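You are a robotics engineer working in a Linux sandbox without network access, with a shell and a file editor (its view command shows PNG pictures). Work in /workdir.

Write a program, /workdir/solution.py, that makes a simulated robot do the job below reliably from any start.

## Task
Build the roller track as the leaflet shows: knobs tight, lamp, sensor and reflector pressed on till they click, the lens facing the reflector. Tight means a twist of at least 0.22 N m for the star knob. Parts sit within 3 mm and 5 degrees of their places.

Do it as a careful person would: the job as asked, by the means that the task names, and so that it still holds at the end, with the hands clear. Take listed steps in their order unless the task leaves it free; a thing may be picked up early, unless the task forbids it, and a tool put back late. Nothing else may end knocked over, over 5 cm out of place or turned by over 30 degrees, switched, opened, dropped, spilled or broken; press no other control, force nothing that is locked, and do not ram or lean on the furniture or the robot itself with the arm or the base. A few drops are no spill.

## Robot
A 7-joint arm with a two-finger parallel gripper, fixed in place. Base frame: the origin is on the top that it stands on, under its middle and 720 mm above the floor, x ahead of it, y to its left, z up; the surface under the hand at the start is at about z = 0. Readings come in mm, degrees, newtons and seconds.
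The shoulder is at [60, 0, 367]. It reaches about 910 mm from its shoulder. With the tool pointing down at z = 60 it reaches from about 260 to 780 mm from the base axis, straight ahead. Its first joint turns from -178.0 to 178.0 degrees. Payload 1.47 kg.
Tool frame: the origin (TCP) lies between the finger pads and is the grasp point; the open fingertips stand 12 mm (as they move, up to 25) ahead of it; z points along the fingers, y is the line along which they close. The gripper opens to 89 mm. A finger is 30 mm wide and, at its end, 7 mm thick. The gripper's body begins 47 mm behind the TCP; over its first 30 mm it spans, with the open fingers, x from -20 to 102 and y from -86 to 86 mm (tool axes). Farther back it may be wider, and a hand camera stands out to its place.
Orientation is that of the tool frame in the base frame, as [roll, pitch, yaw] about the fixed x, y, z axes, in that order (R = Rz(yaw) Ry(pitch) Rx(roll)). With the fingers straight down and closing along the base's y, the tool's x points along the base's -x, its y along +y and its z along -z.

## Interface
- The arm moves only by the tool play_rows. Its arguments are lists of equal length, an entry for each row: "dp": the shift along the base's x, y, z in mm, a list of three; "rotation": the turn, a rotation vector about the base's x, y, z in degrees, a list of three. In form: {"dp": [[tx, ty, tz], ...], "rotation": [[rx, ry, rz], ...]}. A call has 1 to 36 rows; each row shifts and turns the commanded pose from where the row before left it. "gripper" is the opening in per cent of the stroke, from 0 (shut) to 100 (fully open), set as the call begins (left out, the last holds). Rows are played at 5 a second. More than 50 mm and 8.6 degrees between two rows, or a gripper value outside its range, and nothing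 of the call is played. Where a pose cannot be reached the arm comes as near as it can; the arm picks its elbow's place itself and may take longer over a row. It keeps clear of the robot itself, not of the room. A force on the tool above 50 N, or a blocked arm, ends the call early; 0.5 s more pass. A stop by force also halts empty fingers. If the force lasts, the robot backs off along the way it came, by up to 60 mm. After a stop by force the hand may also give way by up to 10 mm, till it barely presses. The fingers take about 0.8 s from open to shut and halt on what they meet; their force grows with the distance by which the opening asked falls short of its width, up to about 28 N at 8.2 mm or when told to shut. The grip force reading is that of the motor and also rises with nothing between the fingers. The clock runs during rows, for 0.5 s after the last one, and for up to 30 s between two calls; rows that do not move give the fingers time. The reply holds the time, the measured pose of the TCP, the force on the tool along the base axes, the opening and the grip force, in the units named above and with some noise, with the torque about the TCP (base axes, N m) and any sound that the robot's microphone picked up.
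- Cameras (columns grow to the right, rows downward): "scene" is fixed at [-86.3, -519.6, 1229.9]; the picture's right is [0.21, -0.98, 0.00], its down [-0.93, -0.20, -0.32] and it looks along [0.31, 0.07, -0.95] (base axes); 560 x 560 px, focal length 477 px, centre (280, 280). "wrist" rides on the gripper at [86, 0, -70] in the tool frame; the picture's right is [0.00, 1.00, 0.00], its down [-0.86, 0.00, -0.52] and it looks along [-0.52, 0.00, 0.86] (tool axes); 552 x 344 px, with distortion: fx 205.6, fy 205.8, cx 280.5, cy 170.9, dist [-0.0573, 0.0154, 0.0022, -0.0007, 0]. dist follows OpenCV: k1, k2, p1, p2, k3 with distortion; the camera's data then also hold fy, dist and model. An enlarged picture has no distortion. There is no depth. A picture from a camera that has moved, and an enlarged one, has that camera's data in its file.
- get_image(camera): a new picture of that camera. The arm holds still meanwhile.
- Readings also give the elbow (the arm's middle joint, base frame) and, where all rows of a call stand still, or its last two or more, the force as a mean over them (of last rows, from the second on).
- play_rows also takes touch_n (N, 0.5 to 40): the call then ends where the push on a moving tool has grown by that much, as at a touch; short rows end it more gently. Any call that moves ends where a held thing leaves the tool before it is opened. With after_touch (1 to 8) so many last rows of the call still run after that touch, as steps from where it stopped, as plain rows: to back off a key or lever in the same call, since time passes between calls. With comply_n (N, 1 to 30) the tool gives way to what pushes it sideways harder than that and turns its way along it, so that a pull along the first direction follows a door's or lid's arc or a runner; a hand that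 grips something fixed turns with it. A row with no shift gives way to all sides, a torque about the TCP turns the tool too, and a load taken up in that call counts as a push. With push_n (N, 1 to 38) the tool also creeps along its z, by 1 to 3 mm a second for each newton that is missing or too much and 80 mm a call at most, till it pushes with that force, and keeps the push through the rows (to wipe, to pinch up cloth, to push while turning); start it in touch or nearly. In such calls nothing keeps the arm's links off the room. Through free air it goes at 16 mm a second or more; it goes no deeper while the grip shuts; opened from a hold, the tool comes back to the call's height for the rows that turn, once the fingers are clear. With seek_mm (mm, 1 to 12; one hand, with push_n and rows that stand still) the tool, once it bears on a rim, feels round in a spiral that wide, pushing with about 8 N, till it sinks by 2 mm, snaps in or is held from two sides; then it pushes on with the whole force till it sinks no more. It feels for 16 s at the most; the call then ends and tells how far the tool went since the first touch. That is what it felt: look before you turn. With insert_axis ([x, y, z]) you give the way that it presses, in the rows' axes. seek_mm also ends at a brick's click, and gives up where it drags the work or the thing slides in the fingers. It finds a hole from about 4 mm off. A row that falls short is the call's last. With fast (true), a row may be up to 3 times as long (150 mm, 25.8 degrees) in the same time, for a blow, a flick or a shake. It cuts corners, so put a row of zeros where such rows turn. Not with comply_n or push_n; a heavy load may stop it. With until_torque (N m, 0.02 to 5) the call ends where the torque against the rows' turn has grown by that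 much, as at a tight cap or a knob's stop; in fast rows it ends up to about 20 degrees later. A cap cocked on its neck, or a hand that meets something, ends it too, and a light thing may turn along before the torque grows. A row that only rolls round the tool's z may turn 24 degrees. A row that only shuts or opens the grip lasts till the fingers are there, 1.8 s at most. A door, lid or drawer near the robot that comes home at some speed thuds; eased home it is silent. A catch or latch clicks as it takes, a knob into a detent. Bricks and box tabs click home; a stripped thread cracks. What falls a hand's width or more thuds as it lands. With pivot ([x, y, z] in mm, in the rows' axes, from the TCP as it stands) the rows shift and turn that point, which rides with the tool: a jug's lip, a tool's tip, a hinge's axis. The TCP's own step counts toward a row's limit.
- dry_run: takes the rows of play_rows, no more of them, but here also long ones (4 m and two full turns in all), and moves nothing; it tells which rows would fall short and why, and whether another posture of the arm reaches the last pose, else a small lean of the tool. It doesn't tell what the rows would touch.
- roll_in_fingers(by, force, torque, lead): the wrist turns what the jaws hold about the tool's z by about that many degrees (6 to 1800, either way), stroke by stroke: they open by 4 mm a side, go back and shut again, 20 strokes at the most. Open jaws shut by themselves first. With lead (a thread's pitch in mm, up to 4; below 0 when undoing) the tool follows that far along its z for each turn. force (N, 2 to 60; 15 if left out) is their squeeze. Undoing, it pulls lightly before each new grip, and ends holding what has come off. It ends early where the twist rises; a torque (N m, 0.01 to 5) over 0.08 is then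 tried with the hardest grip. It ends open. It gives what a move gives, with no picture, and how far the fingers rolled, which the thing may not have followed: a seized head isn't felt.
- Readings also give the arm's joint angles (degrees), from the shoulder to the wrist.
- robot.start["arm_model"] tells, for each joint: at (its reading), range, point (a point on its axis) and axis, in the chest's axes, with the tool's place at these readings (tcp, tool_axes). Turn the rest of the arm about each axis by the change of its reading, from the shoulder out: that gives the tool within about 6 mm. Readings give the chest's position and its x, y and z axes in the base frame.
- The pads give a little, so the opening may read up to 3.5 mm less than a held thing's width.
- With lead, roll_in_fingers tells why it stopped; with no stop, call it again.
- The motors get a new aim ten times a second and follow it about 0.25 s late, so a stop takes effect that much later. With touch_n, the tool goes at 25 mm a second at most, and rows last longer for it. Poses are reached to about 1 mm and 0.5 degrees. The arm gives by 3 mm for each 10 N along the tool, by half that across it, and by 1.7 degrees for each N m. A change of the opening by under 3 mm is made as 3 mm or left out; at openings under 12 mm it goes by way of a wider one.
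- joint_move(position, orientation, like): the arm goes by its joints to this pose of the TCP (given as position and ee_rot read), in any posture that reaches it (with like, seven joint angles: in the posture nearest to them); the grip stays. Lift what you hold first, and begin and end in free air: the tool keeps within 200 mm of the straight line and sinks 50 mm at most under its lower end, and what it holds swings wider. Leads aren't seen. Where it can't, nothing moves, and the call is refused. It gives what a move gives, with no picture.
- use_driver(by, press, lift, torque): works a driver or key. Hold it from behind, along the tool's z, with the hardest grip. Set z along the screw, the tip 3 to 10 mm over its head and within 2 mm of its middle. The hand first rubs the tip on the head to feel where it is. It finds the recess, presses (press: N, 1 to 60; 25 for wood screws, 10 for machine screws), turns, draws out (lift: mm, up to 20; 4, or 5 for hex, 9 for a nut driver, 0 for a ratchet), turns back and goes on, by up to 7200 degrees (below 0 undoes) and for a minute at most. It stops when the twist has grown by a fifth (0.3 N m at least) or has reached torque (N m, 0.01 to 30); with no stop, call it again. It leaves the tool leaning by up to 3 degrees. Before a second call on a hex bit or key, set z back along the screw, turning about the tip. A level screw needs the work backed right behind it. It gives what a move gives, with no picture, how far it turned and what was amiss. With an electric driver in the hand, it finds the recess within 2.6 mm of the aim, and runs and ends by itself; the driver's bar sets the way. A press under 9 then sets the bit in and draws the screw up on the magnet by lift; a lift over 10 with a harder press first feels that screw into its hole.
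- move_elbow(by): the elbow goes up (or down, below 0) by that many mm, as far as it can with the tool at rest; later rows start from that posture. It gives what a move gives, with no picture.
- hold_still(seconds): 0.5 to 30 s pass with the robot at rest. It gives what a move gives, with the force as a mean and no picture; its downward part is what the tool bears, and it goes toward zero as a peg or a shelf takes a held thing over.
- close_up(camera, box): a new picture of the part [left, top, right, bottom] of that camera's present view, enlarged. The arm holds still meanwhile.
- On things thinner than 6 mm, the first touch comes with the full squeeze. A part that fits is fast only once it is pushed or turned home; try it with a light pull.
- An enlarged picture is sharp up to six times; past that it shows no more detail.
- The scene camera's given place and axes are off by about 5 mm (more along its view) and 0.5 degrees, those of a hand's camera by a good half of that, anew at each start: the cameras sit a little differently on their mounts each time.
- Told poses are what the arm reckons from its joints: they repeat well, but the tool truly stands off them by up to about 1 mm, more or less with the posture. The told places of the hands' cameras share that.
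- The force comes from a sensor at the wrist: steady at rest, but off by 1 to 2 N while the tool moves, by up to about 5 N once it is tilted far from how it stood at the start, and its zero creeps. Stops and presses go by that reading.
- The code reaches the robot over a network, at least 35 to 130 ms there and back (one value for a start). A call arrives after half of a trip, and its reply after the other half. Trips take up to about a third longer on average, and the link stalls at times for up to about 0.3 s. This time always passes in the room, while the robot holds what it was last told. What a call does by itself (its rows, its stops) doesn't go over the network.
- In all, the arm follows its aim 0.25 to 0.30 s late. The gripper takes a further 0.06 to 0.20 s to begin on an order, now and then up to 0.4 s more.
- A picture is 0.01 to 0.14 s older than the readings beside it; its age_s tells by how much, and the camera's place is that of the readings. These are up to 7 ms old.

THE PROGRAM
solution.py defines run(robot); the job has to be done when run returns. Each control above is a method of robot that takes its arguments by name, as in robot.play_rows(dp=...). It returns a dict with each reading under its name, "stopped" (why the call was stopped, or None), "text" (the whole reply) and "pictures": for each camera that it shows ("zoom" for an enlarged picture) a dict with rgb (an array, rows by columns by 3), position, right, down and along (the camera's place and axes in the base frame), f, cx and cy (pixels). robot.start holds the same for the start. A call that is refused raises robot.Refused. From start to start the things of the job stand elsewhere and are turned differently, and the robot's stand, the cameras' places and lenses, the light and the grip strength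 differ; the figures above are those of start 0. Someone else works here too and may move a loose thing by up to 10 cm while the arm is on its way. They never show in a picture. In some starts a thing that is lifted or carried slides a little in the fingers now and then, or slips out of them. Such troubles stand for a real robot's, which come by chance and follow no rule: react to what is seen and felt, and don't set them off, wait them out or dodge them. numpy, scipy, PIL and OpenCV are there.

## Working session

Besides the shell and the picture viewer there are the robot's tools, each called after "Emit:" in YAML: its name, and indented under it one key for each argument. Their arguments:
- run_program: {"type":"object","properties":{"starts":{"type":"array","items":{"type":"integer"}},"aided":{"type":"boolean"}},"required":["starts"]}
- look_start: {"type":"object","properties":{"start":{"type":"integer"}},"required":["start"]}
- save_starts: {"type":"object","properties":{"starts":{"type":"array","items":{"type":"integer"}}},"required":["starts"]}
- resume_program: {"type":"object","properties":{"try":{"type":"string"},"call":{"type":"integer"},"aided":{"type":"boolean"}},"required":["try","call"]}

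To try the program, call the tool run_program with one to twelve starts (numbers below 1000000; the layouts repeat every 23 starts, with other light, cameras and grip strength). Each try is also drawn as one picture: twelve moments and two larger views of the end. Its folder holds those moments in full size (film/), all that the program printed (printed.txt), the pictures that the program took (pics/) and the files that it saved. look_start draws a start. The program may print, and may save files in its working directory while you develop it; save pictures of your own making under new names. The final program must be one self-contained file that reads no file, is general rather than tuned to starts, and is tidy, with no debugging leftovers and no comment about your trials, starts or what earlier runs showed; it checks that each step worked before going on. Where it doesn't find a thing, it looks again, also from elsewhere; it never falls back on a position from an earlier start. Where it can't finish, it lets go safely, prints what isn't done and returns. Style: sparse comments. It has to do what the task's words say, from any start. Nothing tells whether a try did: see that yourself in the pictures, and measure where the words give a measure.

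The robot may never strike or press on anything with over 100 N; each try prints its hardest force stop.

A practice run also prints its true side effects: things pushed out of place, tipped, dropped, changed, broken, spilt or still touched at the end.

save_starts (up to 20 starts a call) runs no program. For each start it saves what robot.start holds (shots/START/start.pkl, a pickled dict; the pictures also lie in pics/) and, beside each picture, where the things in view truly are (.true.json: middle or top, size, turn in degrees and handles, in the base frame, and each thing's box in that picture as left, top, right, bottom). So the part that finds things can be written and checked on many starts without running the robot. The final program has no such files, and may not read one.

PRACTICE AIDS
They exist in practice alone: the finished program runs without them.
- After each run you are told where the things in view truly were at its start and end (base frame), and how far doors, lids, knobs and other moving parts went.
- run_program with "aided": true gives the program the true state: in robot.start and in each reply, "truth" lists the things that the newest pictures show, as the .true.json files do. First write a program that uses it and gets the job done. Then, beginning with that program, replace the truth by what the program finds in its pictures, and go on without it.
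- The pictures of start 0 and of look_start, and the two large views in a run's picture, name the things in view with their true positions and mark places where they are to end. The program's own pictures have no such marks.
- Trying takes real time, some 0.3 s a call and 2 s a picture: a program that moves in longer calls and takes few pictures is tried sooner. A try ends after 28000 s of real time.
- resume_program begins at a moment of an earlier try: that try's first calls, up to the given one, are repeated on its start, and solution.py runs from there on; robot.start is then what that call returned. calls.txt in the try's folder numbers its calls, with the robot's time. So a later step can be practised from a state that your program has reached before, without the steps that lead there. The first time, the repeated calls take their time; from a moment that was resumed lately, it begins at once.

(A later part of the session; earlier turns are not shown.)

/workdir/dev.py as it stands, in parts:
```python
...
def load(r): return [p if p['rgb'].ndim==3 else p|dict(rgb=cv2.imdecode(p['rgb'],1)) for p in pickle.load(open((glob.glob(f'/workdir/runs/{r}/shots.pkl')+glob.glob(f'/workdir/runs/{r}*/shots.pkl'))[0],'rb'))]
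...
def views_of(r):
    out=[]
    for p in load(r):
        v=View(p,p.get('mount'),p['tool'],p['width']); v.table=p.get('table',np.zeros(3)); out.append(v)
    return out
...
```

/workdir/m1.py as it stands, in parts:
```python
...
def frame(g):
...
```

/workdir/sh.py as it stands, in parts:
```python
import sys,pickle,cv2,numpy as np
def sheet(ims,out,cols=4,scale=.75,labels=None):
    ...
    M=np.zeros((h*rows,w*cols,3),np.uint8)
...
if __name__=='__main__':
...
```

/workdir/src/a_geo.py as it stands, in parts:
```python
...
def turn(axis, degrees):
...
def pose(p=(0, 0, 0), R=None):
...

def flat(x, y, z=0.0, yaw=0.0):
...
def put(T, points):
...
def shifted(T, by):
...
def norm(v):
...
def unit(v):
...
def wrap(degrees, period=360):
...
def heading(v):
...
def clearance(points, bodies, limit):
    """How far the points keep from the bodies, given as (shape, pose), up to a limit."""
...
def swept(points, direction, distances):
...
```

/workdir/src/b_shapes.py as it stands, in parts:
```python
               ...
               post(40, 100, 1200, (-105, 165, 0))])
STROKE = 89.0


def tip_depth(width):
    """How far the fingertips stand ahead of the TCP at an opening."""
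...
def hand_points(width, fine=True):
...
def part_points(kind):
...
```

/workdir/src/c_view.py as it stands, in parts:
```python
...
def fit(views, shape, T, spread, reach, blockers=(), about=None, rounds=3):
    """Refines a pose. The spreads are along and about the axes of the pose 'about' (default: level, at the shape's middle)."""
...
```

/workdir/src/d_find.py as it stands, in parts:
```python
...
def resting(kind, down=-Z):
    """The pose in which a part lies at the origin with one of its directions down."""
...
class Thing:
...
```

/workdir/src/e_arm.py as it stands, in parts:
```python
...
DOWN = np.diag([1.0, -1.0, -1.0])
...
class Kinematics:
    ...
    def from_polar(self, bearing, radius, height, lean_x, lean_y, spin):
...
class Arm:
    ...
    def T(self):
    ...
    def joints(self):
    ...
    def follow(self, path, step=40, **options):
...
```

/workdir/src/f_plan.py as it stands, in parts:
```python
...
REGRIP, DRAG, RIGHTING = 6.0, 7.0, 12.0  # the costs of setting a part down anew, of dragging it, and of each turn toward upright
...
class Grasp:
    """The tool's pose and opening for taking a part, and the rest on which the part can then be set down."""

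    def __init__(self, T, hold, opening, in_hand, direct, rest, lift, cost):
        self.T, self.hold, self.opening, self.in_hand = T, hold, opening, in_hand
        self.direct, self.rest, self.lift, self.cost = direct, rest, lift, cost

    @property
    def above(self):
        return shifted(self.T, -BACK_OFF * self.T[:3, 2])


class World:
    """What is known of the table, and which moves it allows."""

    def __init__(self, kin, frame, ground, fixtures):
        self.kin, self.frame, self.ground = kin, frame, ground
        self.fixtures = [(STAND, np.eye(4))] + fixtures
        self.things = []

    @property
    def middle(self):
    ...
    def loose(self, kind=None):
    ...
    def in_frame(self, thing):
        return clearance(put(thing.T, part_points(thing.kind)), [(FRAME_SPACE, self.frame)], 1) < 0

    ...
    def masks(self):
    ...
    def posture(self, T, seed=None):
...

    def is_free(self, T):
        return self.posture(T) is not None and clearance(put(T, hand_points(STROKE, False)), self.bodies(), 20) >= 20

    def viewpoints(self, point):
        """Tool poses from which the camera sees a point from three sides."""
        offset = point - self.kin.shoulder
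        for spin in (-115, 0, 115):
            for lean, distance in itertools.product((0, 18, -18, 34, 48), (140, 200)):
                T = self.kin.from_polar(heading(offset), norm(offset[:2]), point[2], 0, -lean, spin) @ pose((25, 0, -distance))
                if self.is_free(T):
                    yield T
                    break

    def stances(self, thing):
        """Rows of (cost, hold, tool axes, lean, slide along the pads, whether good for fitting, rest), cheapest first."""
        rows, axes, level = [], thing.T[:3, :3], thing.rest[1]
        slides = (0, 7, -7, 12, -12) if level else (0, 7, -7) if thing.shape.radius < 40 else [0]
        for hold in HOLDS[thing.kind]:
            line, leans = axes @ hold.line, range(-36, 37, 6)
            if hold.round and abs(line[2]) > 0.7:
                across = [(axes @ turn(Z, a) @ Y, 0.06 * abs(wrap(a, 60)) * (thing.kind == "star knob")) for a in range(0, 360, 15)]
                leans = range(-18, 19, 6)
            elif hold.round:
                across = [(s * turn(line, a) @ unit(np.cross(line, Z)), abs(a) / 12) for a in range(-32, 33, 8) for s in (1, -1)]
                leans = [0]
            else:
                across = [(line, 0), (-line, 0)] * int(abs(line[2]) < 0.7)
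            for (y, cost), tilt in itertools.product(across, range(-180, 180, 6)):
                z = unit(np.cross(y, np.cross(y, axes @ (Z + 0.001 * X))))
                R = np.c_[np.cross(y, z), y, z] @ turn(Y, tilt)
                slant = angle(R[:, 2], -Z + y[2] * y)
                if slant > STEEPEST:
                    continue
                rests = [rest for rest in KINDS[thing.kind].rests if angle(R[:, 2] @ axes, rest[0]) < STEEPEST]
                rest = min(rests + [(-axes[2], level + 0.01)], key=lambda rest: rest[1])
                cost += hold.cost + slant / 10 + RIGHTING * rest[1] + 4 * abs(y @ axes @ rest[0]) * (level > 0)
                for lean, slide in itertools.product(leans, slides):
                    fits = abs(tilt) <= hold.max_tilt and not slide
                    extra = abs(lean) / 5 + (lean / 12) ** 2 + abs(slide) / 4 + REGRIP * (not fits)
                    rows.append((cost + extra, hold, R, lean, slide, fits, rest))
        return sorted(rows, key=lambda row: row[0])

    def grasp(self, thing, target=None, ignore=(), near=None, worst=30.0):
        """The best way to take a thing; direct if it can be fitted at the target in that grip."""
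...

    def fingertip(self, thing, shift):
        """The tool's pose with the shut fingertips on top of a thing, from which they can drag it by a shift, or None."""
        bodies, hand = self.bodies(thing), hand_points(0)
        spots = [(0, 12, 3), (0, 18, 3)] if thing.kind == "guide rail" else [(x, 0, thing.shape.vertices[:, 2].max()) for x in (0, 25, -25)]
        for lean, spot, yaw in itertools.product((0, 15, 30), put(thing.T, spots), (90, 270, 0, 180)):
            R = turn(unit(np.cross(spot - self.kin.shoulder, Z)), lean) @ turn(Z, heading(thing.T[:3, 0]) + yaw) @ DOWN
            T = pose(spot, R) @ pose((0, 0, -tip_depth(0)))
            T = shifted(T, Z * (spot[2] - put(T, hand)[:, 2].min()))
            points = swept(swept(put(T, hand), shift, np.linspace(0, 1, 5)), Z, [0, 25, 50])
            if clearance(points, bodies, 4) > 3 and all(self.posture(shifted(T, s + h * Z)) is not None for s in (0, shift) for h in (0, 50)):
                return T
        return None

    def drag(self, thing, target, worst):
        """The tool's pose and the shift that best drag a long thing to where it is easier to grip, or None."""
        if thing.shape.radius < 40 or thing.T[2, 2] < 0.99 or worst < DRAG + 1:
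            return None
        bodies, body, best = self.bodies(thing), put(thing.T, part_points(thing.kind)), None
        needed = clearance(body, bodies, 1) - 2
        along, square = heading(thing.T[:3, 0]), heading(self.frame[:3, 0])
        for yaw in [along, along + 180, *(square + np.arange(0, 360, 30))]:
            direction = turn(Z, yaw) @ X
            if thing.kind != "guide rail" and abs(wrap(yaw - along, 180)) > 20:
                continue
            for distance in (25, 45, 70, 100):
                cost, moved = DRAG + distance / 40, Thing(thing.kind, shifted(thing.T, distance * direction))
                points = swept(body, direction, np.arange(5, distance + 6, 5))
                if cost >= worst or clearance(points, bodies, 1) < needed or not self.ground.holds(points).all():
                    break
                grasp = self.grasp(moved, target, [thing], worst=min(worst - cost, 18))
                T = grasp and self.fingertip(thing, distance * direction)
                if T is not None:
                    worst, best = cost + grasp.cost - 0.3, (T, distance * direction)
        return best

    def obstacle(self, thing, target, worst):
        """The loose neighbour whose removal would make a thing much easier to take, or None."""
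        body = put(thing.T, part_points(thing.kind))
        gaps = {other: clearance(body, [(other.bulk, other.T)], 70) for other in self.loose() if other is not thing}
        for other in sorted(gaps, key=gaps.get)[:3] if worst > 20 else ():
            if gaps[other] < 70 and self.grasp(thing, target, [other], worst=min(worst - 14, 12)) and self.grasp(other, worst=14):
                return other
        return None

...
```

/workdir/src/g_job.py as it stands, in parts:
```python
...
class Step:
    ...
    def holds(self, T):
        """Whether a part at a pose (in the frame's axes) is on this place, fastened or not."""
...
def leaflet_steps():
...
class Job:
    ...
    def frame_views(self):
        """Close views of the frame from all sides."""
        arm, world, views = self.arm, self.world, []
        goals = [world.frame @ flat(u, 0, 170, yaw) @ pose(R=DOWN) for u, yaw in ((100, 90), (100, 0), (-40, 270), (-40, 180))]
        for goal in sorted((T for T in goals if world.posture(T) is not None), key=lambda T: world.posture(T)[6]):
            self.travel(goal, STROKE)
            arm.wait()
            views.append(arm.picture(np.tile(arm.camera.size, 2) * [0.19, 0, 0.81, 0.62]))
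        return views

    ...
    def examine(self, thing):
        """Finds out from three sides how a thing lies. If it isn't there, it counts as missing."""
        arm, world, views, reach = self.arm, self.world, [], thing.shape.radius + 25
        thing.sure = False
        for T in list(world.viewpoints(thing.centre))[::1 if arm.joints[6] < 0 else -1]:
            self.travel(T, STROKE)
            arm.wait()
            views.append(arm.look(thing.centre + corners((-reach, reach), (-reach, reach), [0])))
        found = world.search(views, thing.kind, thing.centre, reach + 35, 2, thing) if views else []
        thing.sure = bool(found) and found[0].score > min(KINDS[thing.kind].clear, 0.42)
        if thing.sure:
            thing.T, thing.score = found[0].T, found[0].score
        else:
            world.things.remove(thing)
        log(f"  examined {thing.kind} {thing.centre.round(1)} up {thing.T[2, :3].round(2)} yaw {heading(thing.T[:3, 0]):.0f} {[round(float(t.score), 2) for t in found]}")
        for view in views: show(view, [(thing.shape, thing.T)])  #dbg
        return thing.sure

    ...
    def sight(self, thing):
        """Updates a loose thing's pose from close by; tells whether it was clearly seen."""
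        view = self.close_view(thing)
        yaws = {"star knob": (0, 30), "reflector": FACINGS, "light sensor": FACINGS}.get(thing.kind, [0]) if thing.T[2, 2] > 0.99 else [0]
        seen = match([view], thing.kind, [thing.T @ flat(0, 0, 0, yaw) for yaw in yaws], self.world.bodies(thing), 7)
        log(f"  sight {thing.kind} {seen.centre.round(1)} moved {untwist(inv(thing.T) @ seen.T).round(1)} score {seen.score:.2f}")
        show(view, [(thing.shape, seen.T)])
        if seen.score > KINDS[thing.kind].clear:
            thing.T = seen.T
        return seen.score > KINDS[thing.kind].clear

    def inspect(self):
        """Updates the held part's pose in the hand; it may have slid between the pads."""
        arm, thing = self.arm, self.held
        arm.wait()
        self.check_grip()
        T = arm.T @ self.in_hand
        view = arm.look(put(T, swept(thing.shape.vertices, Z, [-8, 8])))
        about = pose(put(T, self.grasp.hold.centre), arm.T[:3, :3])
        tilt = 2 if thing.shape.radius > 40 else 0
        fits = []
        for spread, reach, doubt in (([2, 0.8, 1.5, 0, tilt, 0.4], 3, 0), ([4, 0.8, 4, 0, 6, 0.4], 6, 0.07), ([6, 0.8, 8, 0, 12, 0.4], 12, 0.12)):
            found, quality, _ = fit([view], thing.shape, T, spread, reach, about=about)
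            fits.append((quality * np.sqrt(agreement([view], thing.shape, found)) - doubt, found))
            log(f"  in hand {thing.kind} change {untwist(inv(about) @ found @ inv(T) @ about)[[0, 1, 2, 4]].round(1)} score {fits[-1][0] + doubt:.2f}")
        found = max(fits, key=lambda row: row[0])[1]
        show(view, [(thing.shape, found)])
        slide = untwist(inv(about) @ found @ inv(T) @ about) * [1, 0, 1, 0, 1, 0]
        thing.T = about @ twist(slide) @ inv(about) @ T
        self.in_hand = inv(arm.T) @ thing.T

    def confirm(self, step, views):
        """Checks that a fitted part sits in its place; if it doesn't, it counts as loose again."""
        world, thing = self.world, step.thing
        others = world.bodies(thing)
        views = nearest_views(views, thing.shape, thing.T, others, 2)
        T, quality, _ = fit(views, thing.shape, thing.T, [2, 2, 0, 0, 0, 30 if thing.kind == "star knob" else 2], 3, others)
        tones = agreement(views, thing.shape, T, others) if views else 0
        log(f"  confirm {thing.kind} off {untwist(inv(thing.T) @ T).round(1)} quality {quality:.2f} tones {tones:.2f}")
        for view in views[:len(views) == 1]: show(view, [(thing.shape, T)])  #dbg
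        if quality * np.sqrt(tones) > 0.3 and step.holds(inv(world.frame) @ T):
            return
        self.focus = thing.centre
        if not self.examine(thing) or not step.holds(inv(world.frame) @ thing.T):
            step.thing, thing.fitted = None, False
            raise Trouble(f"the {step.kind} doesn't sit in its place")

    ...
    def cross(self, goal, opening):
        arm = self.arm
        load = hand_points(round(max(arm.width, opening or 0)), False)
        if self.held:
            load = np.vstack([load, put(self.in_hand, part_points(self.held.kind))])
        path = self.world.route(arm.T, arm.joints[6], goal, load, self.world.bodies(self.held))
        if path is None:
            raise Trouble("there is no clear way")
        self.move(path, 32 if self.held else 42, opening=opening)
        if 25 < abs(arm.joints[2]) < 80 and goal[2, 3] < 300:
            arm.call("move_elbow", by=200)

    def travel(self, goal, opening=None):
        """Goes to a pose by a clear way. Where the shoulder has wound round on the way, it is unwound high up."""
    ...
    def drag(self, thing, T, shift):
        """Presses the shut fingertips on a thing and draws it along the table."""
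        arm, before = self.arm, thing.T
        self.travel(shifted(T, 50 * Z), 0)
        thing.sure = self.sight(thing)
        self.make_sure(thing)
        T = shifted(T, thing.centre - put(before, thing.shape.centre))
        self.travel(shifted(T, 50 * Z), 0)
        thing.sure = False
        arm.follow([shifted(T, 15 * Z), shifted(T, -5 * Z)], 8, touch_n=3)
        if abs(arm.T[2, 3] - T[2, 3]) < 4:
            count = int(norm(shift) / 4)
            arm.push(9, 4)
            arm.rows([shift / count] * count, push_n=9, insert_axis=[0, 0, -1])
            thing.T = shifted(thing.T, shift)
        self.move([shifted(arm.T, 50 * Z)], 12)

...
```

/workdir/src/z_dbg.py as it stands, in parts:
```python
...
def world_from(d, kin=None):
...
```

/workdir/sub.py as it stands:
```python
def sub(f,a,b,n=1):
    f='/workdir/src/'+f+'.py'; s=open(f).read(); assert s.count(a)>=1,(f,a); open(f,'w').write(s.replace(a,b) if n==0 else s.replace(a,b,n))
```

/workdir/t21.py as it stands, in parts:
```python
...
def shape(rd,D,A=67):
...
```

View /workdir/runs/018_start5/film.png

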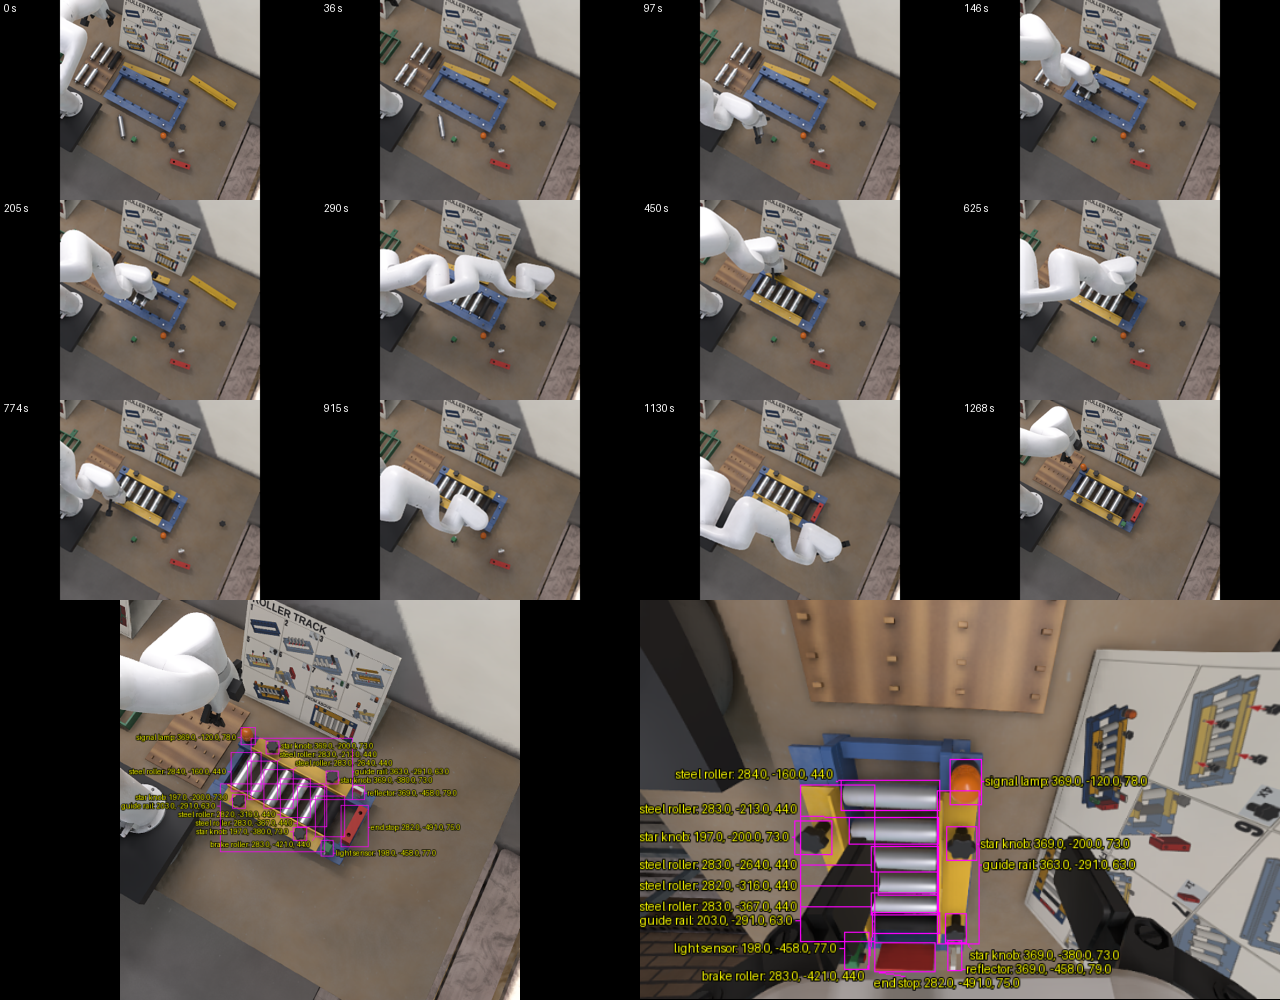

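```bash
cd /workdir && python3 ls.py 018_start0 'STEP 12' | grep -v -E 'lump' | cut -c1-150 | head -70; ls | head -80 | tr '\n' ' '
```

```text
STEP 12 end stop calls 610 t 1209.6
 grasp end stop cost 0.5 hold [0. 0. 30.] open 46 direct True z [-0. -0. -1.] rest 0
 sight#94 end stop [170.7 -669. 22.5] moved [0.7 -0.2 0. 0. 0. 0.1] score 1.00
  hand#95 H0 0.5 0.2 0.6 -0.1 1.00
  hand#96 H0 0.4 -0.1 0.1 0.1 1.00
 touch [-0.2 -0.6 -0.7]
 confirm#97 end stop off [0. -0.9 0. 0. 0. -0.3] quality 1.00 tones 1.00
STEP 13 reflector calls 629 t 1238.5
 grasp reflector cost 10.1 hold [0. 0.1 41. ] open 41 direct False z [0.1 0.11 -0.99] rest 0
 sight#98 reflector [580.5 -489.9 27. ] moved [-1.4 -0.2 0. 0. 0. 1.8] score 0.63
 sight#99 reflector [580.3 -490.1 27. ] moved [0.2 -0.2 0. 0. 0. 0.2] score 0.81
TROUBLE the fingers missed the reflector
 known 3
 examined reflector [580.3 -490.1 27. ] up [0. 0. 1.] yaw -87 [0.32, 0.32, 0.19, 0.19]
TROUBLE the reflector isn't where it was
 examined reflector [575.4 -494.4 31.6] up [0.01 -0.01 1. ] yaw 49 [0.39, 0.39, 0.19, 0.19]
 examined reflector [576.6 -494.7 27. ] up [0. 0. 1.] yaw -132 [0.71, 0.36]
 known 3
 grasp reflector cost 8.0 hold [0. 0.1 41. ] open 41 direct False z [0.07 0.08 -0.99] rest 0
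TROUBLE there is no clear way
 known 3
 grasp reflector cost 7.3 hold [0. 0.1 41. ] open 41 direct False z [0.07 0.08 -0.99] rest 0
 sight#117 reflector [576.5 -494.8 27. ] moved [0.1 -0.1 0. -0. -0. -0. ] score 0.65
   ! 1350.3 stopped in row 6: the held thing left the tool; the commanded pose is now the measured one {'stopped in row 6': 'the held thing left the t
TROUBLE the reflector slipped out
 examined reflector [608. -515.7 23.9] up [0.17 -0.91 0.38] yaw 49 []
 examined reflector [617.7 -524.1 9.8] up [-0.04 -0.97 -0.23] yaw -131 [0.65, 0.39]
 known 3
TROUBLE there is no way to grip the reflector
 known 3
 examined reflector [617.7 -524.1 9.8] up [-0.04 -0.97 -0.23] yaw -131 []
TROUBLE the reflector isn't where it was
 examined reflector [609. -520.1 28. ] up [0.17 -0.78 0.61] yaw 56 []
 examined reflector [617.7 -523.8 7.9] up [-0.01 -0.99 -0.15] yaw -131 [0.72, 0.31]
 known 3
TROUBLE there is no way to grip the reflector
 known 3
 examined reflector [617.7 -523.8 7.9] up [-0.01 -0.99 -0.15] yaw -131 []
TROUBLE the reflector isn't where it was
 examined reflector [609.2 -519.9 27.9] up [0.17 -0.78 0.61] yaw 56 []
 examined reflector [586.4 -513.5 66.3] up [-0.37 0.13 -0.92] yaw 140 [0.39, 0.39, 0.33, 0.33]
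 examined reflector [617.2 -523.4 8.9] up [-0.01 -0.99 -0.14] yaw -131 [0.8, 0.14]
 known 3
TROUBLE there is no way to grip the reflector
Traceback (most recent call last):
<run_path>.Trouble: there is no way to grip the reflector

base.py build.py dev.py exp1.py exp2.py exp3.py exp4.py exp5.py exp6.py fs.py k.py lg.py ls.py m1.py m2.py m3.py mont.py pics runs sh.py shots solution.py src src_bak1 src_bak2 start0 sub.py t1.py t10.py t11.py t12.py t13.py t14.py t15.py t16.py t17.py t18.py t19.py t2.py t20.py t21.py t22.py t23.py t24.py t25.py t26.py t3.py t4.py t5.py t6.py t7.py t8.py t9.py tmp top.py tri.py truth.py 
```

```bash
cd /workdir && sed -n '/STEP 13/,/TROUBLE/p' runs/018_start0/log.txt | grep -v '# pic' | cut -c1-240; echo; sed -n '/cost 7.3/,/TROUBLE/p' runs/018_start0/log.txt | grep -v '# pic' | cut -c1-240; cat fs.py; python3 fs.py 018_start0 '[98,99,117]' 3 0.8
```

```text
STEP 13 reflector calls 629 t 1238.5
  grasp reflector cost 10.1 hold [ 0.   0.1 41. ] open 41 direct False z [ 0.1   0.11 -0.99] rest 0
    . 1243.1 play_ [339.6 39.6 -27.5] {'gripper': 46.1} p[571.8 -500.4 127.6] r[-173.8 6.1 -88.6] F[-0.7 0.1 -0.7] T[0.01 -0.14 -0.05] w41.3/0.1 q[-39 71 -22 40 31 73 32]  
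    . 1244.2 hold_  {'seconds': 0.5} p[572.1 -500.2 127.9] r[-173.7 6.1 -88.5] F[-0.39 0.05 -0.57] T[0.03 -0.08 -0.04] w41.3/0.0 q[-39 71 -22 40 31 73 32]  
  sight reflector [ 580.5 -489.9   27. ] moved [-1.4 -0.2  0.   0.   0.   1.8] score 0.63
  grasp reflector cost 10.1 hold [ 0.  0. 40.] open 48 direct False z [ 0.14  0.16 -0.98] rest 0
    . 1247.3 play_ [-3.8 -3.4 -2.0] {'gripper': 53.9} p[568.3 -503.2 126.3] r[179.9 11.9 -131.9] F[-0.7 0.2 -0.3] T[0.0 -0.14 -0.04] w48.3/0.1 q[-41 74 -24 36 36 76 74]  
    . 1248.4 hold_  {'seconds': 0.5} p[568.3 -503.4 126.4] r[-180.0 11.9 -131.8] F[-0.53 0.2 -0.35] T[0.01 -0.15 -0.04] w48.3/0.1 q[-41 74 -24 36 36 76 74]  
  sight reflector [ 580.3 -490.1   27. ] moved [ 0.2 -0.2  0.   0.   0.   0.2] score 0.81
  grasp reflector cost 9.7 hold [ 0.  0. 40.] open 48 direct False z [ 0.14  0.16 -0.98] rest 0
    . 1250.1 play_ [-0.2 -0.4 -0.5] {'gripper': 53.9} p[567.1 -503.4 125.5] r[-180.0 11.9 -131.8] F[-0.4 0.3 -0.4] T[0.0 -0.11 -0.04] w48.3/0.2 q[-41 74 -24 36 36 76 73]  
    . 1252.1 play_ [5.2 4.3 -28.9] {'touch_n': 6} p[572.7 -499.9 97.0] r[179.6 12.2 -131.4] F[-0.5 0.2 -0.6] T[-0.01 -0.13 -0.04] w48.3/0.1 q[-42 79 -23 30 36 77 75]  
    . 1254.9 play_ [5.8 7.8 -44.4] {'touch_n': 6} p[578.6 -492.0 52.4] r[-179.8 12.2 -131.8] F[-0.6 0.3 -0.7] T[-0.03 -0.12 -0.05] w48.3/0.1 q[-41 82 -22 33 36 71 74]  
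    . 1256.4 play_ [0.0 0.0 0.0] {'gripper': 0.0} p[578.4 -492.1 51.9] r[-179.8 12.3 -131.8] F[-0.55 0.09 -0.43] T[0.0 -0.12 -0.04] w9.3/28.3 q[-41 82 -22 33 36 71 74]  
    . 1257.7 play_ [0.0 0.0 0.0] {'gripper': 53.9} p[578.4 -492.1 51.9] r[-179.8 12.3 -131.8] F[-0.53 0.09 -0.5] T[0.0 -0.09 -0.04] w48.0/0.1 q[-41 82 -22 33 36 71 74]  
TROUBLE the fingers missed the reflector

  grasp reflector cost 7.3 hold [ 0.   0.1 41. ] open 41 direct False z [ 0.07  0.08 -0.99] rest 0
    . 1339.0 play_ [91.0 -100.1 -192.1] {'gripper': 46.1} p[570.2 -501.3 128.7] r[179.9 5.9 -131.9] F[0.1 0.2 -0.5] T[-0.01 -0.02 -0.03] w40.3/0.0 q[-49 70 7 40 0 71 86]  
    . 1340.1 hold_  {'seconds': 0.5} p[570.0 -501.3 128.4] r[179.9 5.9 -131.9] F[-0.08 0.04 -0.49] T[0.02 -0.02 -0.02] w40.3/0.2 q[-49 70 7 40 0 70 86]  
  sight reflector [ 576.5 -494.8   27. ] moved [ 0.1 -0.1  0.  -0.  -0.  -0. ] score 0.65
  grasp reflector cost 7.2 hold [ 0.   0.1 41. ] open 41 direct False z [ 0.07  0.08 -0.99] rest 0
    . 1341.8 play_ [0.4 -0.4 -0.1] {'gripper': 46.1} p[570.0 -501.3 128.4] r[179.9 5.9 -131.9] F[-0.2 0.0 -0.4] T[0.02 -0.05 -0.02] w40.3/0.0 q[-49 70 7 40 0 70 86]  
    . 1343.8 play_ [2.5 1.9 -29.9] {'touch_n': 6} p[573.7 -499.5 99.1] r[-179.9 6.3 -131.9] F[-0.4 0.1 -0.6] T[0.0 -0.09 -0.03] w40.3/0.1 q[-48 73 7 39 0 68 85]  
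    . 1346.4 play_ [2.0 3.7 -45.4] {'touch_n': 6} p[575.6 -496.2 53.5] r[-180.0 6.3 -131.9] F[0.1 0.2 -0.7] T[0.0 -0.02 -0.03] w40.3/0.1 q[-48 79 6 37 0 65 85]  
    . 1347.9 play_ [0.0 0.0 0.0] {'gripper': 0.0} p[575.4 -496.2 53.1] r[179.7 5.9 -131.9] F[-0.14 0.26 -0.6] T[-0.03 -0.04 -0.04] w9.0/27.6 q[-48 79 6 35 0 66 85]  
    . 1350.3 play_ [0.0 0.0 75.0] {'touch_n': 12} p[575.3 -496.3 102.2] r[179.8 5.9 -131.9] F[-0.1 0.0 -0.7] T[0.02 -0.04 -0.02] w0.0/19.2 q[-48 73 6 39 0 69 86] stopped in row 6: the held thing left the tool; the commanded pose is now the 
TROUBLE the reflector slipped out
import sys,glob,cv2
from sh import sheet
d=glob.glob(f'runs/{sys.argv[1]}')[0]; idx=list(eval(sys.argv[2])); ims=[];lab=[]
import os
for i in idx:
    f=f'{d}/fit{i:03d}.jpg'
    if os.path.exists(f):
        im=cv2.imread(f)[...,::-1]; s=min(552/im.shape[1],400/im.shape[0]); ims.append(cv2.resize(im,None,fx=s,fy=s,interpolation=cv2.INTER_AREA)); lab.append(i)
sheet(ims,'tmp/a.png',int(sys.argv[3]),float(sys.argv[4]),lab)
```

```bash
cd /workdir && cat > q.sh <<'E'
#!/bin/bash
# only the unusual lines of a run
python3 ls.py $1 "$2" $3 | grep -v -E 'hand#.* H0 .* (0\.[6-9]|1\.0)[0-9]$|touch \[.* -?[01]\.[0-9] ?\]|confirm.*quality (0\.[6-9]|1).*tones (0\.[6-9]|1)|lump|sight.*score (0\.[5-9]|1)|grasp.*cost -?[0-4]\..*True|known|felt \[.* -?[06]\.[0-9] ?\]|^ frame|touch \[.* ([6-9]|1[0-2])\.[0-9] ?\]' | awk '/^STEP/{s=$2" "$3" "$4;next}{if(s){print "["s"]";s=""};print}' | sed -E 's/stopped in row//; s/; the commanded.*//; s/hold \[0\. 0\. /h[/' | cut -c1-130
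E
chmod +x q.sh; for s in 5 6 7 8; do echo "== $s"; ./q.sh 018_start$s; done
```

```text
== 5
[5 brake roller]
 touch [0.9 -0.4 4.1]
[7 guide rail]
 drag guide rail cost 9.0 by [25. -0. 0.]
 examined guide rail [445.1 -224.9 11. ] up [0. 0. 1.] yaw -90 [0.91, 0.78]
[8 star knob]
 touch [0.2 -0.2 5.9]
 twists [0.23, 0.21, 0.27, 0.32, 0.3, 0.4, 0.34, 0.45] 30.0
 confirm#63 star knob off [-0.7 -0.9 0. 0. 0. 17.6] quality 0.31 tones 0.73
 examined star knob [367.8 -200.3 73.6] up [-0. -0. 1.] yaw -3 [0.85, 0.07]
[9 star knob]
 touch [0.6 -0.3 5.9]
 twists [0.13, 0.2, 0.21, 0.19, 0.23, 0.3, 0.32, 0.42, 0.38] 30.0
[10 star knob]
   ! 755.4  26: the arm was blocked (arm near the robot's body)
   ! 756.4  3: the arm was blocked (arm near the robot's body)
 twists [0.04, 0.04, 0.05, 0.02, 0.04, 0.04] 30.0
 twists [0.18, 0.17, 0.21, 0.26, 0.08, 0.35, 0.17, 0.35, 0.46, 0.45] 30.4
[11 star knob]
 twists [0.05, 0.06, 0.08, 0.09, 0.15, 0.12, 0.13, 0.1, 0.05, 0.04] 30.0
 twists [0.01, 0.02, 0.03, 0.02, 0.02, 0.01] 30.0
 twists [0.2, 0.22, 0.24, 0.24, 0.21, 0.32, 0.48, 0.44] 30.0
[13 reflector calls]
  hand#84 H0 -1.3 0.1 0.3 -0. 0.53
   ! 1144.5 {'heard': 'snap'}
[14 light sensor]
   ! 1181.5 {'heard': 'snap'}
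[15 signal lamp]
   ! 1217.6 {'heard': 'snap'}
[16 end calls]
 confirm#98 signal lamp off [0. 0. 0. 0. 0. 0.] quality 0.00 tones 0.00
 examined signal lamp [367.9 -120.5 78.9] up [-0. -0. 1.] yaw 35 [0.85, 0.85]
== 6
 9.000e-02 0.000e+00 1.000e-02] 0.79
[0 steel roller]
 grasp reflector cost 0.1 hold [0. 0.1 41. ] open 31 direct False z [0. 0. -1.] rest 0
 park reflector at [417. -395. 0.] up [0. 0. 1.] z [-0. 0. -1.]
[4 steel roller]
 grasp steel roller cost 6.0 h[0.] open 44 direct True z [-0.28 -0.28 -0.92] rest 0
 sight#43 steel roller [176.7 169.7 21.4] moved [0.6 -0.1 0.5 -0. 0.9 -0. ] score 0.46
   ! 261.9  9: the held thing left the tool
TROUBLE the steel roller slipped out
 examined steel roller [219.8 163.3 20.4] up [0.01 0. 1. ] yaw -119 [0.55, 0.55]
 grasp steel roller cost 5.0 hold [15. 0. 0.] open 44 direct True z [-0.13 0.06 -0.99] rest 0
 sight#51 steel roller [220.7 163.4 21.4] moved [-0.5 0.7 0.9 -0. -0.2 -0.1] score 0.49
 sight#52 steel roller [220.7 163.1 21.7] moved [0.4 0.1 0.4 0. 1.5 0.1] score 0.49
[5 brake roller]
 touch [3.1e-03 -1.0e-01 3.2e+00]
[7 guide rail]
 grasp guide rail cost 18.4 hold [25. -20. 14.] open 18 direct False z [0.41 -0.13 -0.9 ] rest 0
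 park guide rail at [607. 5. 0.] up [0. 0. 1.] z [0.22 -0.22 -0.95]
[8 star knob]
 twists [0.12, 0.17, 0.15, 0.16, 0.26, 0.35, 0.32, 0.32, 0.38, 0.43] 30.1
[9 star knob]
 felt [0.1 -1.0 5.6]
 twists [0.12, 0.17, 0.12, 0.27, 0.17, 0.35, 0.33, 0.35, 0.45, 0.49] 30.4
[10 star knob]
 twists [0.13, 0.19, 0.14, 0.22, 0.29, 0.31, 0.29, 0.37, 0.43] 30.1
[11 star knob]
 twists [0.14, 0.14, 0.22, 0.23, 0.21, 0.23, 0.31, 0.29, 0.48, 0.43] 30.1
[13 reflector calls]
   ! 1159.4 {'heard': 'snap'}
[14 light sensor]
   ! 1199.5 {'heard': 'snap'}
[15 signal lamp]
 grasp signal lamp cost 5.9 h[28.] open 62 direct True z [0.22 -0.22 -0.95] rest 0
   ! 1236.3 {'heard': 'snap'}
[16 end calls]
 confirm#106 signal lamp off [0. 0. 0. 0. 0. 0.] quality 0.00 tones 0.00
 examined signal lamp [417. 105.5 79. ] up [-0. -0. 1.] yaw 142 [0.85, 0.84]
== 7
[0 steel roller]
 grasp end stop cost 0.8 h[30.] open 46 direct False z [0. -0. -1.] rest 0
 park end stop at [44. -408. 0.] up [0. 0. 1.] z [0. 0. -1.]
[3 steel roller]
 confirm#42 steel roller off [0.6 0.5 0. 0. 0. -0. ] quality 0.57 tones 0.65
[8 star knob]
 twists [0.12, 0.19, 0.14, 0.2, 0.31, 0.37, 0.39] 30.1
 confirm#62 star knob off [0.7 -0.2 0. 0. 0. -15.2] quality 0.28 tones 0.72
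 examined star knob [369.8 -198.7 73.6] up [-0. 0. 1.] yaw -118 [0.84, 0.12]
[9 star knob]
 twists [0.15, 0.15, 0.16, 0.25, 0.25, 0.22, 0.33, 0.43, 0.42] 30.1
[10 star knob]
   ! 754.7  24: the arm was blocked (arm near the robot's body)
   ! 756.2  5: the arm was blocked (arm near the robot's body)
 twists [0.03, 0.03, 0.03, 0.03, 0.03, 0.02] 30.1
 twists [0.15, 0.14, 0.23, 0.21, 0.35, 0.31, 0.26, 0.42, 0.49] 30.4
[11 star knob]
 touch [-0.5 -1.6 5.8]
 twists [0.14, 0.19, 0.21, 0.26, 0.33, 0.32, 0.42, 0.38] 30.1
[13 reflector calls]
  hand#83 H0 -0.4 0.1 0.8 -0. 0.55
   ! 1114.9 {'heard': 'snap'}
[14 light sensor]
 grasp light sensor cost 7.5 h[38.] open 54 direct True z [-0.12 -0.29 -0.95] rest 0
   ! 1152.8 {'heard': 'snap'}
[15 signal lamp]
   ! 1190.3 {'heard': 'snap'}
[16 end calls]
 confirm#97 signal lamp off [0. 0. 0. 0. 0. 0.] quality 0.00 tones 0.00
 examined signal lamp [369.5 -118.8 79. ] up [0. 0. 1.] yaw 170 [0.85, 0.84]
== 8
[0 steel roller]
 grasp reflector cost 9.0 hold [0. 0.1 41. ] open 31 direct False z [0. -0. -1.] rest 0
 park reflector at [93. -349. 0.] up [0. 0. 1.] z [0. 0. -1.]
 grasp star knob cost 0.7 h[28.] open 52 direct False z [-0. 0. -1.] rest 0
 park star knob at [33. -419. 0.] up [0. 0. 1.] z [0. 0. -1.]
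[8 star knob]
 touch [-0.0 -0.9 5.8]
 twists [0.08, 0.17, 0.23, 0.28, 0.28, 0.33, 0.31, 0.4, 0.45] 29.9
[9 star knob]
 touch [-0.0 -1.1 5.7]
 twists [0.11, 0.18, 0.13, 0.25, 0.31, 0.22, 0.32, 0.44, 0.37] 30.2
[10 star knob]
 twists [0.11, 0.07, 0.21, 0.24, 0.25, 0.3, 0.3, 0.47, 0.5] 30.2
[11 star knob]
 felt [-0.6 -1.2 7.7]
 twists [0.19, 0.27, 0.34, 0.3, 0.5, 0.39] 29.9
[13 reflector calls]
 touch [-0.5 0.0 2.9]
   ! 1137.3 {'heard': 'snap'}
[14 light sensor]
   ! 1175.9 {'heard': 'snap'}
[15 signal lamp]
  hand#93 H0 -0.2 -0.2 0.3 0. 0.47
   ! 1210.9 {'heard': 'snap'}
[16 end calls]
 confirm#98 signal lamp off [0. 0. 0. 0. 0. 0.] quality 0.00 tones 0.00
 examined signal lamp [368.8 -119.6 79.2] up [-0. -0. 1.] yaw 32 [0.83, 0.83]
```

```bash
cd /workdir && grep -h -B7 -A3 'was blocked' runs/018_start5/log.txt | grep -v '# pic' | cut -c1-330 | head -14;  sed -n '/STEP 10/,/STEP 11/p' runs/018_start5/log.txt | grep -E "until_torque': 0.1" | sed -E 's/.* (p\[[^]]*\]) (r\[[^]]*\]).*(q\[[^]]*\])(.{0,40}).*/\1 \2 \3 \4/' | head -20
```

```text
  in hand star knob change [-0.3 -0.6  0.2  0. ] score 0.96
  in hand star knob change [-0.3 -0.6  0.3  0.1] score 0.96
  in hand star knob change [ -2.5  -0.4   2.9 -10.5] score 0.80
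    . 747.2 play_ [0.3 -0.1 -7.8] {} p[195.9 -198.7 130.1] r[-179.7 0.0 75.1] F[-0.2 0.0 -0.2] T[0.0 -0.03 0.01] w30.0/27.7 q[-72 -19 22 174 17 24 -141]  
    . 749.8 play_ [0.2 -0.0 -32.2] {'touch_n': 4} p[196.5 -199.6 109.1] r[-180.0 0.2 75.1] F[-0.2 0.2 0.6] T[0.04 0.02 0.01] w30.0/27.3 q[-73 -11 23 175 15 16 -140] stopped in row 10: the force on the tool changed by as much as was asked; the commanded pose now lies on the row's line as far along as the tool got {'stopped in row
  touch [ 0.3598753  -1.0006877   6.19176657]
    . 755.4 play_ [-1.3 0.2 0.0] {'push_n': 5 'comply_n': 2 'insert_axis': [0 0 -1] 'until_torque': 0.2} p[196.5 -199.8 108.6] r[179.9 0.0 -109.3] F[0.0 -0.2 1.1] T[-0.04 0.0 0.01] w30.0/27.3 q[-92 -13 46 173 31 18 34] stopped in row 26: the arm was blocked (arm near the robot's body); the commanded pose is now the measured one 
    . 756.4 play_ [-0.2 -0.6 -0.7] {'until_torque': 0.1} p[196.5 -199.8 108.6] r[179.9 0.0 -115.4] F[0.6 0.0 0.5] T[0.0 0.04 -0.01] w30.0/27.9 q[-92 -13 47 173 31 18 39] stopped in row 3: the arm was blocked (arm near the robot's body); the commanded pose is now the measured one {'stopped in row 3': "the arm was blocked (arm nea
  turned from 184 twist -0.01 width 30.0 stopped in row 3: the arm was blocked (arm near the robot's body); the commanded pose is now the measured one
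    . 757.2 play_ [0.0 -0.0 0.0] {} p[196.5 -199.8 108.6] r[179.8 0.0 -118.2] F[0.6 -0.2 0.0] T[0.01 0.05 0.04] w30.0/28.1 q[-93 -13 47 173 31 18 42]  
    . 758.0 play_ [0.0 -0.0 0.0] {} p[196.5 -199.8 108.6] r[179.8 0.0 -121.4] F[-0.4 0.1 0.1] T[-0.05 -0.01 0.04] w30.0/27.9 q[-93 -13 48 173 32 18 45]  
    . 758.8 play_ [0.0 -0.0 0.0] {} p[196.6 -199.8 108.6] r[179.8 0.0 -124.5] F[-0.4 0.4 0.0] T[-0.08 -0.06 0.05] w30.0/28.7 q[-94 -13 48 173 32 18 48]  
p[196.5 -199.8 108.6] r[179.9 0.0 -115.4] q[-92 -13 47 173 31 18 39]  stopped in row 3: the arm was blocked (
p[196.8 -199.6 103.0] r[-179.8 0.0 -165.5] q[-91 -10 45 174 28 15 92]   
p[196.5 -199.8 103.0] r[-180.0 0.3 -165.0] q[-90 -10 43 174 28 15 91]   
p[196.6 -199.5 102.7] r[-179.8 0.1 -164.8] q[-90 -10 43 174 27 15 91]   
p[196.5 -199.6 102.8] r[180.0 0.3 -165.0] q[-88 -10 41 174 27 15 92]   
p[196.4 -199.7 102.7] r[-179.9 0.5 -164.9] q[-84 -9 36 174 24 14 93]   
p[197.0 -199.7 102.9] r[179.7 0.0 -165.6] q[-83 -9 34 174 20 15 97]   
p[196.6 -199.7 102.7] r[179.9 0.1 -165.2] q[-81 -9 32 174 20 14 96]   
p[196.7 -199.5 103.6] r[180.0 0.4 -165.6] q[-79 -9 29 174 20 14 97]   
p[196.1 -199.6 103.1] r[179.9 0.0 8.9] q[-52 -8 -4 175 -3 14 -63]  stopped in row 10: the torque grew by t
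```

```bash
cd /workdir && grep -E '# picture|examined|lump|STEP' runs/018_start0/log.txt | sed -n '/STEP 13/,$p' | awk '/picture/{p=$3;next}{print p, $0}' | cut -c1-110 | grep -E 'examined' ; cat > t27.py <<'E'
from dev import *
V=views_of('018_start0')
import sys
idx=eval(sys.argv[1])
sheet([cv2.resize(V[i].rgb,None,fx=300/V[i].rgb.shape[1],fy=300/V[i].rgb.shape[1]) for i in idx],'tmp/a.png',5,1.0,idx)
w=world_from(pickle.load(open('runs/018_start0/state13.pkl','rb')))
for p in ([580,-490,27],[617,-523,9]):
    print([ (T[:3,3].round(),T[:3,2].round(1)) for T in w.viewpoints(np.array(p,float))])
E
python3 t27.py '[104,105,106,107,108,122,123,124,125,126]'
```

```text
104   examined reflector [ 580.3 -490.1   27. ] up [0. 0. 1.] yaw -87 [0.32, 0.32, 0.19, 0.19]
109   examined reflector [ 575.4 -494.4   31.6] up [ 0.01 -0.01  1.  ] yaw 49 [0.39, 0.39, 0.19, 0.19]
112   examined reflector [ 576.6 -494.7   27. ] up [0. 0. 1.] yaw -132 [0.71, 0.36]
121   examined reflector [ 608.  -515.7   23.9] up [ 0.17 -0.91  0.38] yaw 49 []
122   examined reflector [ 617.7 -524.1    9.8] up [-0.04 -0.97 -0.23] yaw -131 [0.65, 0.39]
126   examined reflector [ 617.7 -524.1    9.8] up [-0.04 -0.97 -0.23] yaw -131 []
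130   examined reflector [ 609.  -520.1   28. ] up [ 0.17 -0.78  0.61] yaw 56 []
133   examined reflector [ 617.7 -523.8    7.9] up [-0.01 -0.99 -0.15] yaw -131 [0.72, 0.31]
137   examined reflector [ 617.7 -523.8    7.9] up [-0.01 -0.99 -0.15] yaw -131 []
141   examined reflector [ 609.2 -519.9   27.9] up [ 0.17 -0.78  0.61] yaw 56 []
142   examined reflector [ 586.4 -513.5   66.3] up [-0.37  0.13 -0.92] yaw 140 [0.39, 0.39, 0.33, 0.33]
145   examined reflector [ 617.2 -523.4    8.9] up [-0.01 -0.99 -0.14] yaw -131 [0.8, 0.14]
[(array([ 512., -457.,  214.]), array([ 0.2, -0.2, -1. ]))]
[]
```

View /workdir/tmp/a.png

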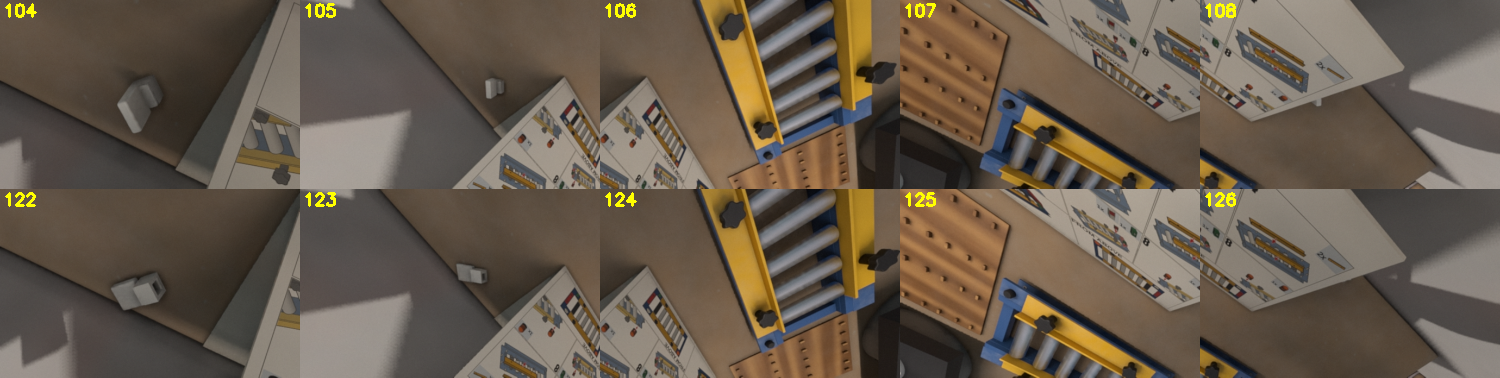

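```bash
cd /workdir && python3 - <<'E'
from sub import sub
sub('f_plan','''    def is_free(self, T):
        return self.posture(T) is not None and clearance(put(T, hand_points(STROKE, False)), self.bodies(), 20) >= 20
''','''    def is_free(self, T, opening=STROKE):
        return self.posture(T) is not None and clearance(put(T, hand_points(opening, False)), self.bodies(), 20) >= 20
''')
s=open('src/f_plan.py').read()
a=s.index('    def viewpoints('); b=s.index('    def stances(')
s=s[:a]+'''    def viewpoints(self, point):
        """Tool poses and openings with which the camera sees a point from three sides."""
        offset = point - self.kin.shoulder
        for spins in ((-115, -70, -160), (0, 35, -35), (115, 70, 160)):
            for side, spin, lean, distance in itertools.product((0, 20, -20), spins, (0, 18, -18, 34, 48), (140, 200)):
                T = self.kin.from_polar(heading(offset), norm(offset[:2]), point[2], side, -lean, spin) @ pose((25, 0, -distance))
                in_sight = clearance(np.linspace(put(T, CAMERA), point, 20)[:-3], self.masks(), 8) >= 8
                if opening := in_sight and next((w for w in (STROKE, 20) if self.is_free(T, w)), None):
                    yield T, opening
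                    break

'''+s[b:]
a=s.index('    def fingertip('); b=s.index('    def obstacle(')
s=s[:a]+'''    def fingertip(self, thing, shift):
        """The tool's pose with the shut fingertips on top of a thing, from which they can drag it by a shift, or None."""
        bodies, hand, body = self.bodies(thing), hand_points(0), thing.points
        offsets = [(0, 0, 0), (25, 0, 0), (-25, 0, 0)] if thing.is_long else [(0, 0, 0)]
        if thing.kind == "guide rail" and thing.is_upright:
            offsets = [(0, 12, 0), (0, 18, 0)]
        for lean, offset, yaw in itertools.product((0, 15, 30, 45), offsets, (90, 270, 0, 180)):
            spot = put(thing.T, thing.shape.centre + offset)
            spot[2] = body[norm((body - spot)[:, :2]) < 14, 2].max(initial=3)
            R = turn(unit(np.cross(spot - self.kin.shoulder, Z)), lean) @ turn(Z, heading(thing.T[:3, 0]) + yaw) @ DOWN
            T = pose(spot, R) @ pose((0, 0, -tip_depth(0)))
            T = shifted(T, Z * (spot[2] - put(T, hand)[:, 2].min()))
            points = swept(swept(put(T, hand), shift, np.linspace(0, 1, 5)), Z, [0, 25, 50])
            if all(self.posture(shifted(T, s + h * Z)) is not None for s in (0, shift) for h in (0, 50)) and clearance(points, bodies, 4) > 3:
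                return T
        return None

    def drag(self, thing, target, worst):
        """The tool's pose and the shift that best drag a thing to where it is easier to grip, or None.
        A small one that stands may topple, so that is a last resort."""
        bodies, body, best = self.bodies(thing), thing.points, None
        price = DRAG if thing.is_long or not thing.is_upright else 3 * DRAG
        if body[:, 2].min() > 9 or worst < price + 1:
            return None
        needed = clearance(body, bodies, 1) - 2
        along, square = heading(thing.T[:3, 0]), heading(self.frame[:3, 0])
        for yaw in [along, along + 180, *(square + np.arange(0, 360, 30))]:
            direction = turn(Z, yaw) @ X
            if thing.is_long and thing.kind != "guide rail" and abs(wrap(yaw - along, 180)) > 20:
                continue
            for distance in (25, 45, 70, 100):
                cost, moved = price + distance / 40, Thing(thing.kind, shifted(thing.T, distance * direction))
                if cost >= worst or clearance(swept(body, direction, np.arange(5, distance + 6, 5)), bodies, 1) < needed:
                    break
                grasp = self.ground.holds(moved.points).all() and self.grasp(moved, target, [thing], worst=min(worst - cost, 18))
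                T = self.fingertip(thing, distance * direction) if grasp else None
                if T is not None:
                    worst, best = cost + grasp.cost - RIGHTING * thing.rest[1] - 0.3, (T, distance * direction)
        return best

'''+s[b:]
s=s.replace('put(thing.T, part_points(thing.kind))','thing.points').replace('thing.shape.radius < 40 else','not thing.is_long else')
s=s.replace("(0, 7, -7) if not thing.is_long else [0]","[0] if thing.is_long else (0, 7, -7)")
open('src/f_plan.py','w').write(s)
sub('d_find','''    @property
    def rest(self):''','''    @property
    def points(self):
        return put(self.T, part_points(self.kind))

    @property
    def is_long(self):
        return self.shape.radius > 40

    @property
    def is_upright(self):
        return self.T[2, 2] > 0.99

    @property
    def rest(self):''')
sub('b_shapes','STROKE = 89.0\n','STROKE = 89\nCAMERA = (86, 0, -70)\n')
sub('g_job','''        for T in list(world.viewpoints(thing.centre))[::1 if arm.joints[6] < 0 else -1]:
            self.travel(T, STROKE)
''','''        for T, opening in list(world.viewpoints(thing.centre))[::1 if arm.joints[6] < 0 else -1]:
            self.travel(T, opening)
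''')
sub('g_job','if thing.T[2, 2] > 0.99 else [0]','if thing.is_upright else [0]')
sub('g_job','tilt = 2 if thing.shape.radius > 40 else 0','tilt = 2 * thing.is_long')
sub('g_job','''        arm.follow([shifted(T, 15 * Z), shifted(T, -5 * Z)], 8, touch_n=3)
        if abs(arm.T[2, 3] - T[2, 3]) < 4:
''','''        if arm.follow([shifted(T, 15 * Z), shifted(T, -8 * Z)], 8, touch_n=3) and arm.T[2, 3] - T[2, 3] < 4:
''')
sub('g_job','if 25 < abs(arm.joints[2]) < 80 and goal[2, 3] < 300:','if (25 if arm.joints[3] < 165 else 10) < abs(arm.joints[2]) < 80 and goal[2, 3] < 300:')
sub('g_job','''        T, quality, _ = fit(views, thing.shape, thing.T, [2, 2, 0, 0, 0, 30 if thing.kind == "star knob" else 2], 3, others)
''','''        yaws, spread = ((0, 20, 40), 15) if thing.kind == "star knob" else ([0], 2)
        fits = [fit(views, thing.shape, thing.T @ flat(0, 0, 0, yaw), [2, 2, 0, 0, 0, spread], 3, others) for yaw in yaws]
        T, quality, _ = max(fits, key=lambda row: row[1])
''')
sub('g_job','((100, 90), (100, 0), (-40, 270), (-40, 180))','((100, 90), (100, 0), (-40, 270), (-80, 180))')
E
cat > t28.py <<'E'
from dev import *
import time
w=world_from(pickle.load(open('runs/018_start0/state13.pkl','rb')))
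for p in ([580,-490,27],[617,-523,9],[300,-300,60],[450,-780,10]):
    t=time.time(); print([ (put(T,CAMERA).round(),o) for T,o in w.viewpoints(np.array(p,float))],time.time()-t)
th=w.loose('reflector')[0]; target=w.frame@leaflet_steps()[13].place
for yaw in (0,60,120,180,240,300):
    th.T=flat(617,-523,0,yaw)@resting('reflector',Y); t=time.time()
    g=w.grasp(th,target); c=g.cost-RIGHTING if g else 40; d=w.drag(th,target,c)
    print(yaw,round(c,1),d and (d[0][:3,2:].T.round(1),d[1].round()),round(time.time()-t,1))
E
OMP_NUM_THREADS=1 python3 t28.py
```

```text
[(array([ 547., -456.,  315.]), 89), (array([ 435., -440.,  275.]), 20), (array([ 418., -475.,  269.]), 89)] 0.06944084167480469
[(array([ 525., -428.,  269.]), 89), (array([ 595., -608.,  230.]), 89), (array([ 431., -571.,  148.]), 89)] 0.06915593147277832
[(array([ 349., -201.,  270.]), 89), (array([ 369., -387.,  270.]), 89), (array([ 192., -326.,  270.]), 89)] 0.0033125877380371094
[(array([ 470., -595.,  158.]), 89), (array([ 439., -757.,  246.]), 89), (array([ 290., -685.,  158.]), 89)] 0.02081775665283203
0 40 None 11.2
60 15.0 None 4.8
120 9.5 None 2.6
180 40 None 10.0
240 40 None 8.1
300 40 None 8.4
```

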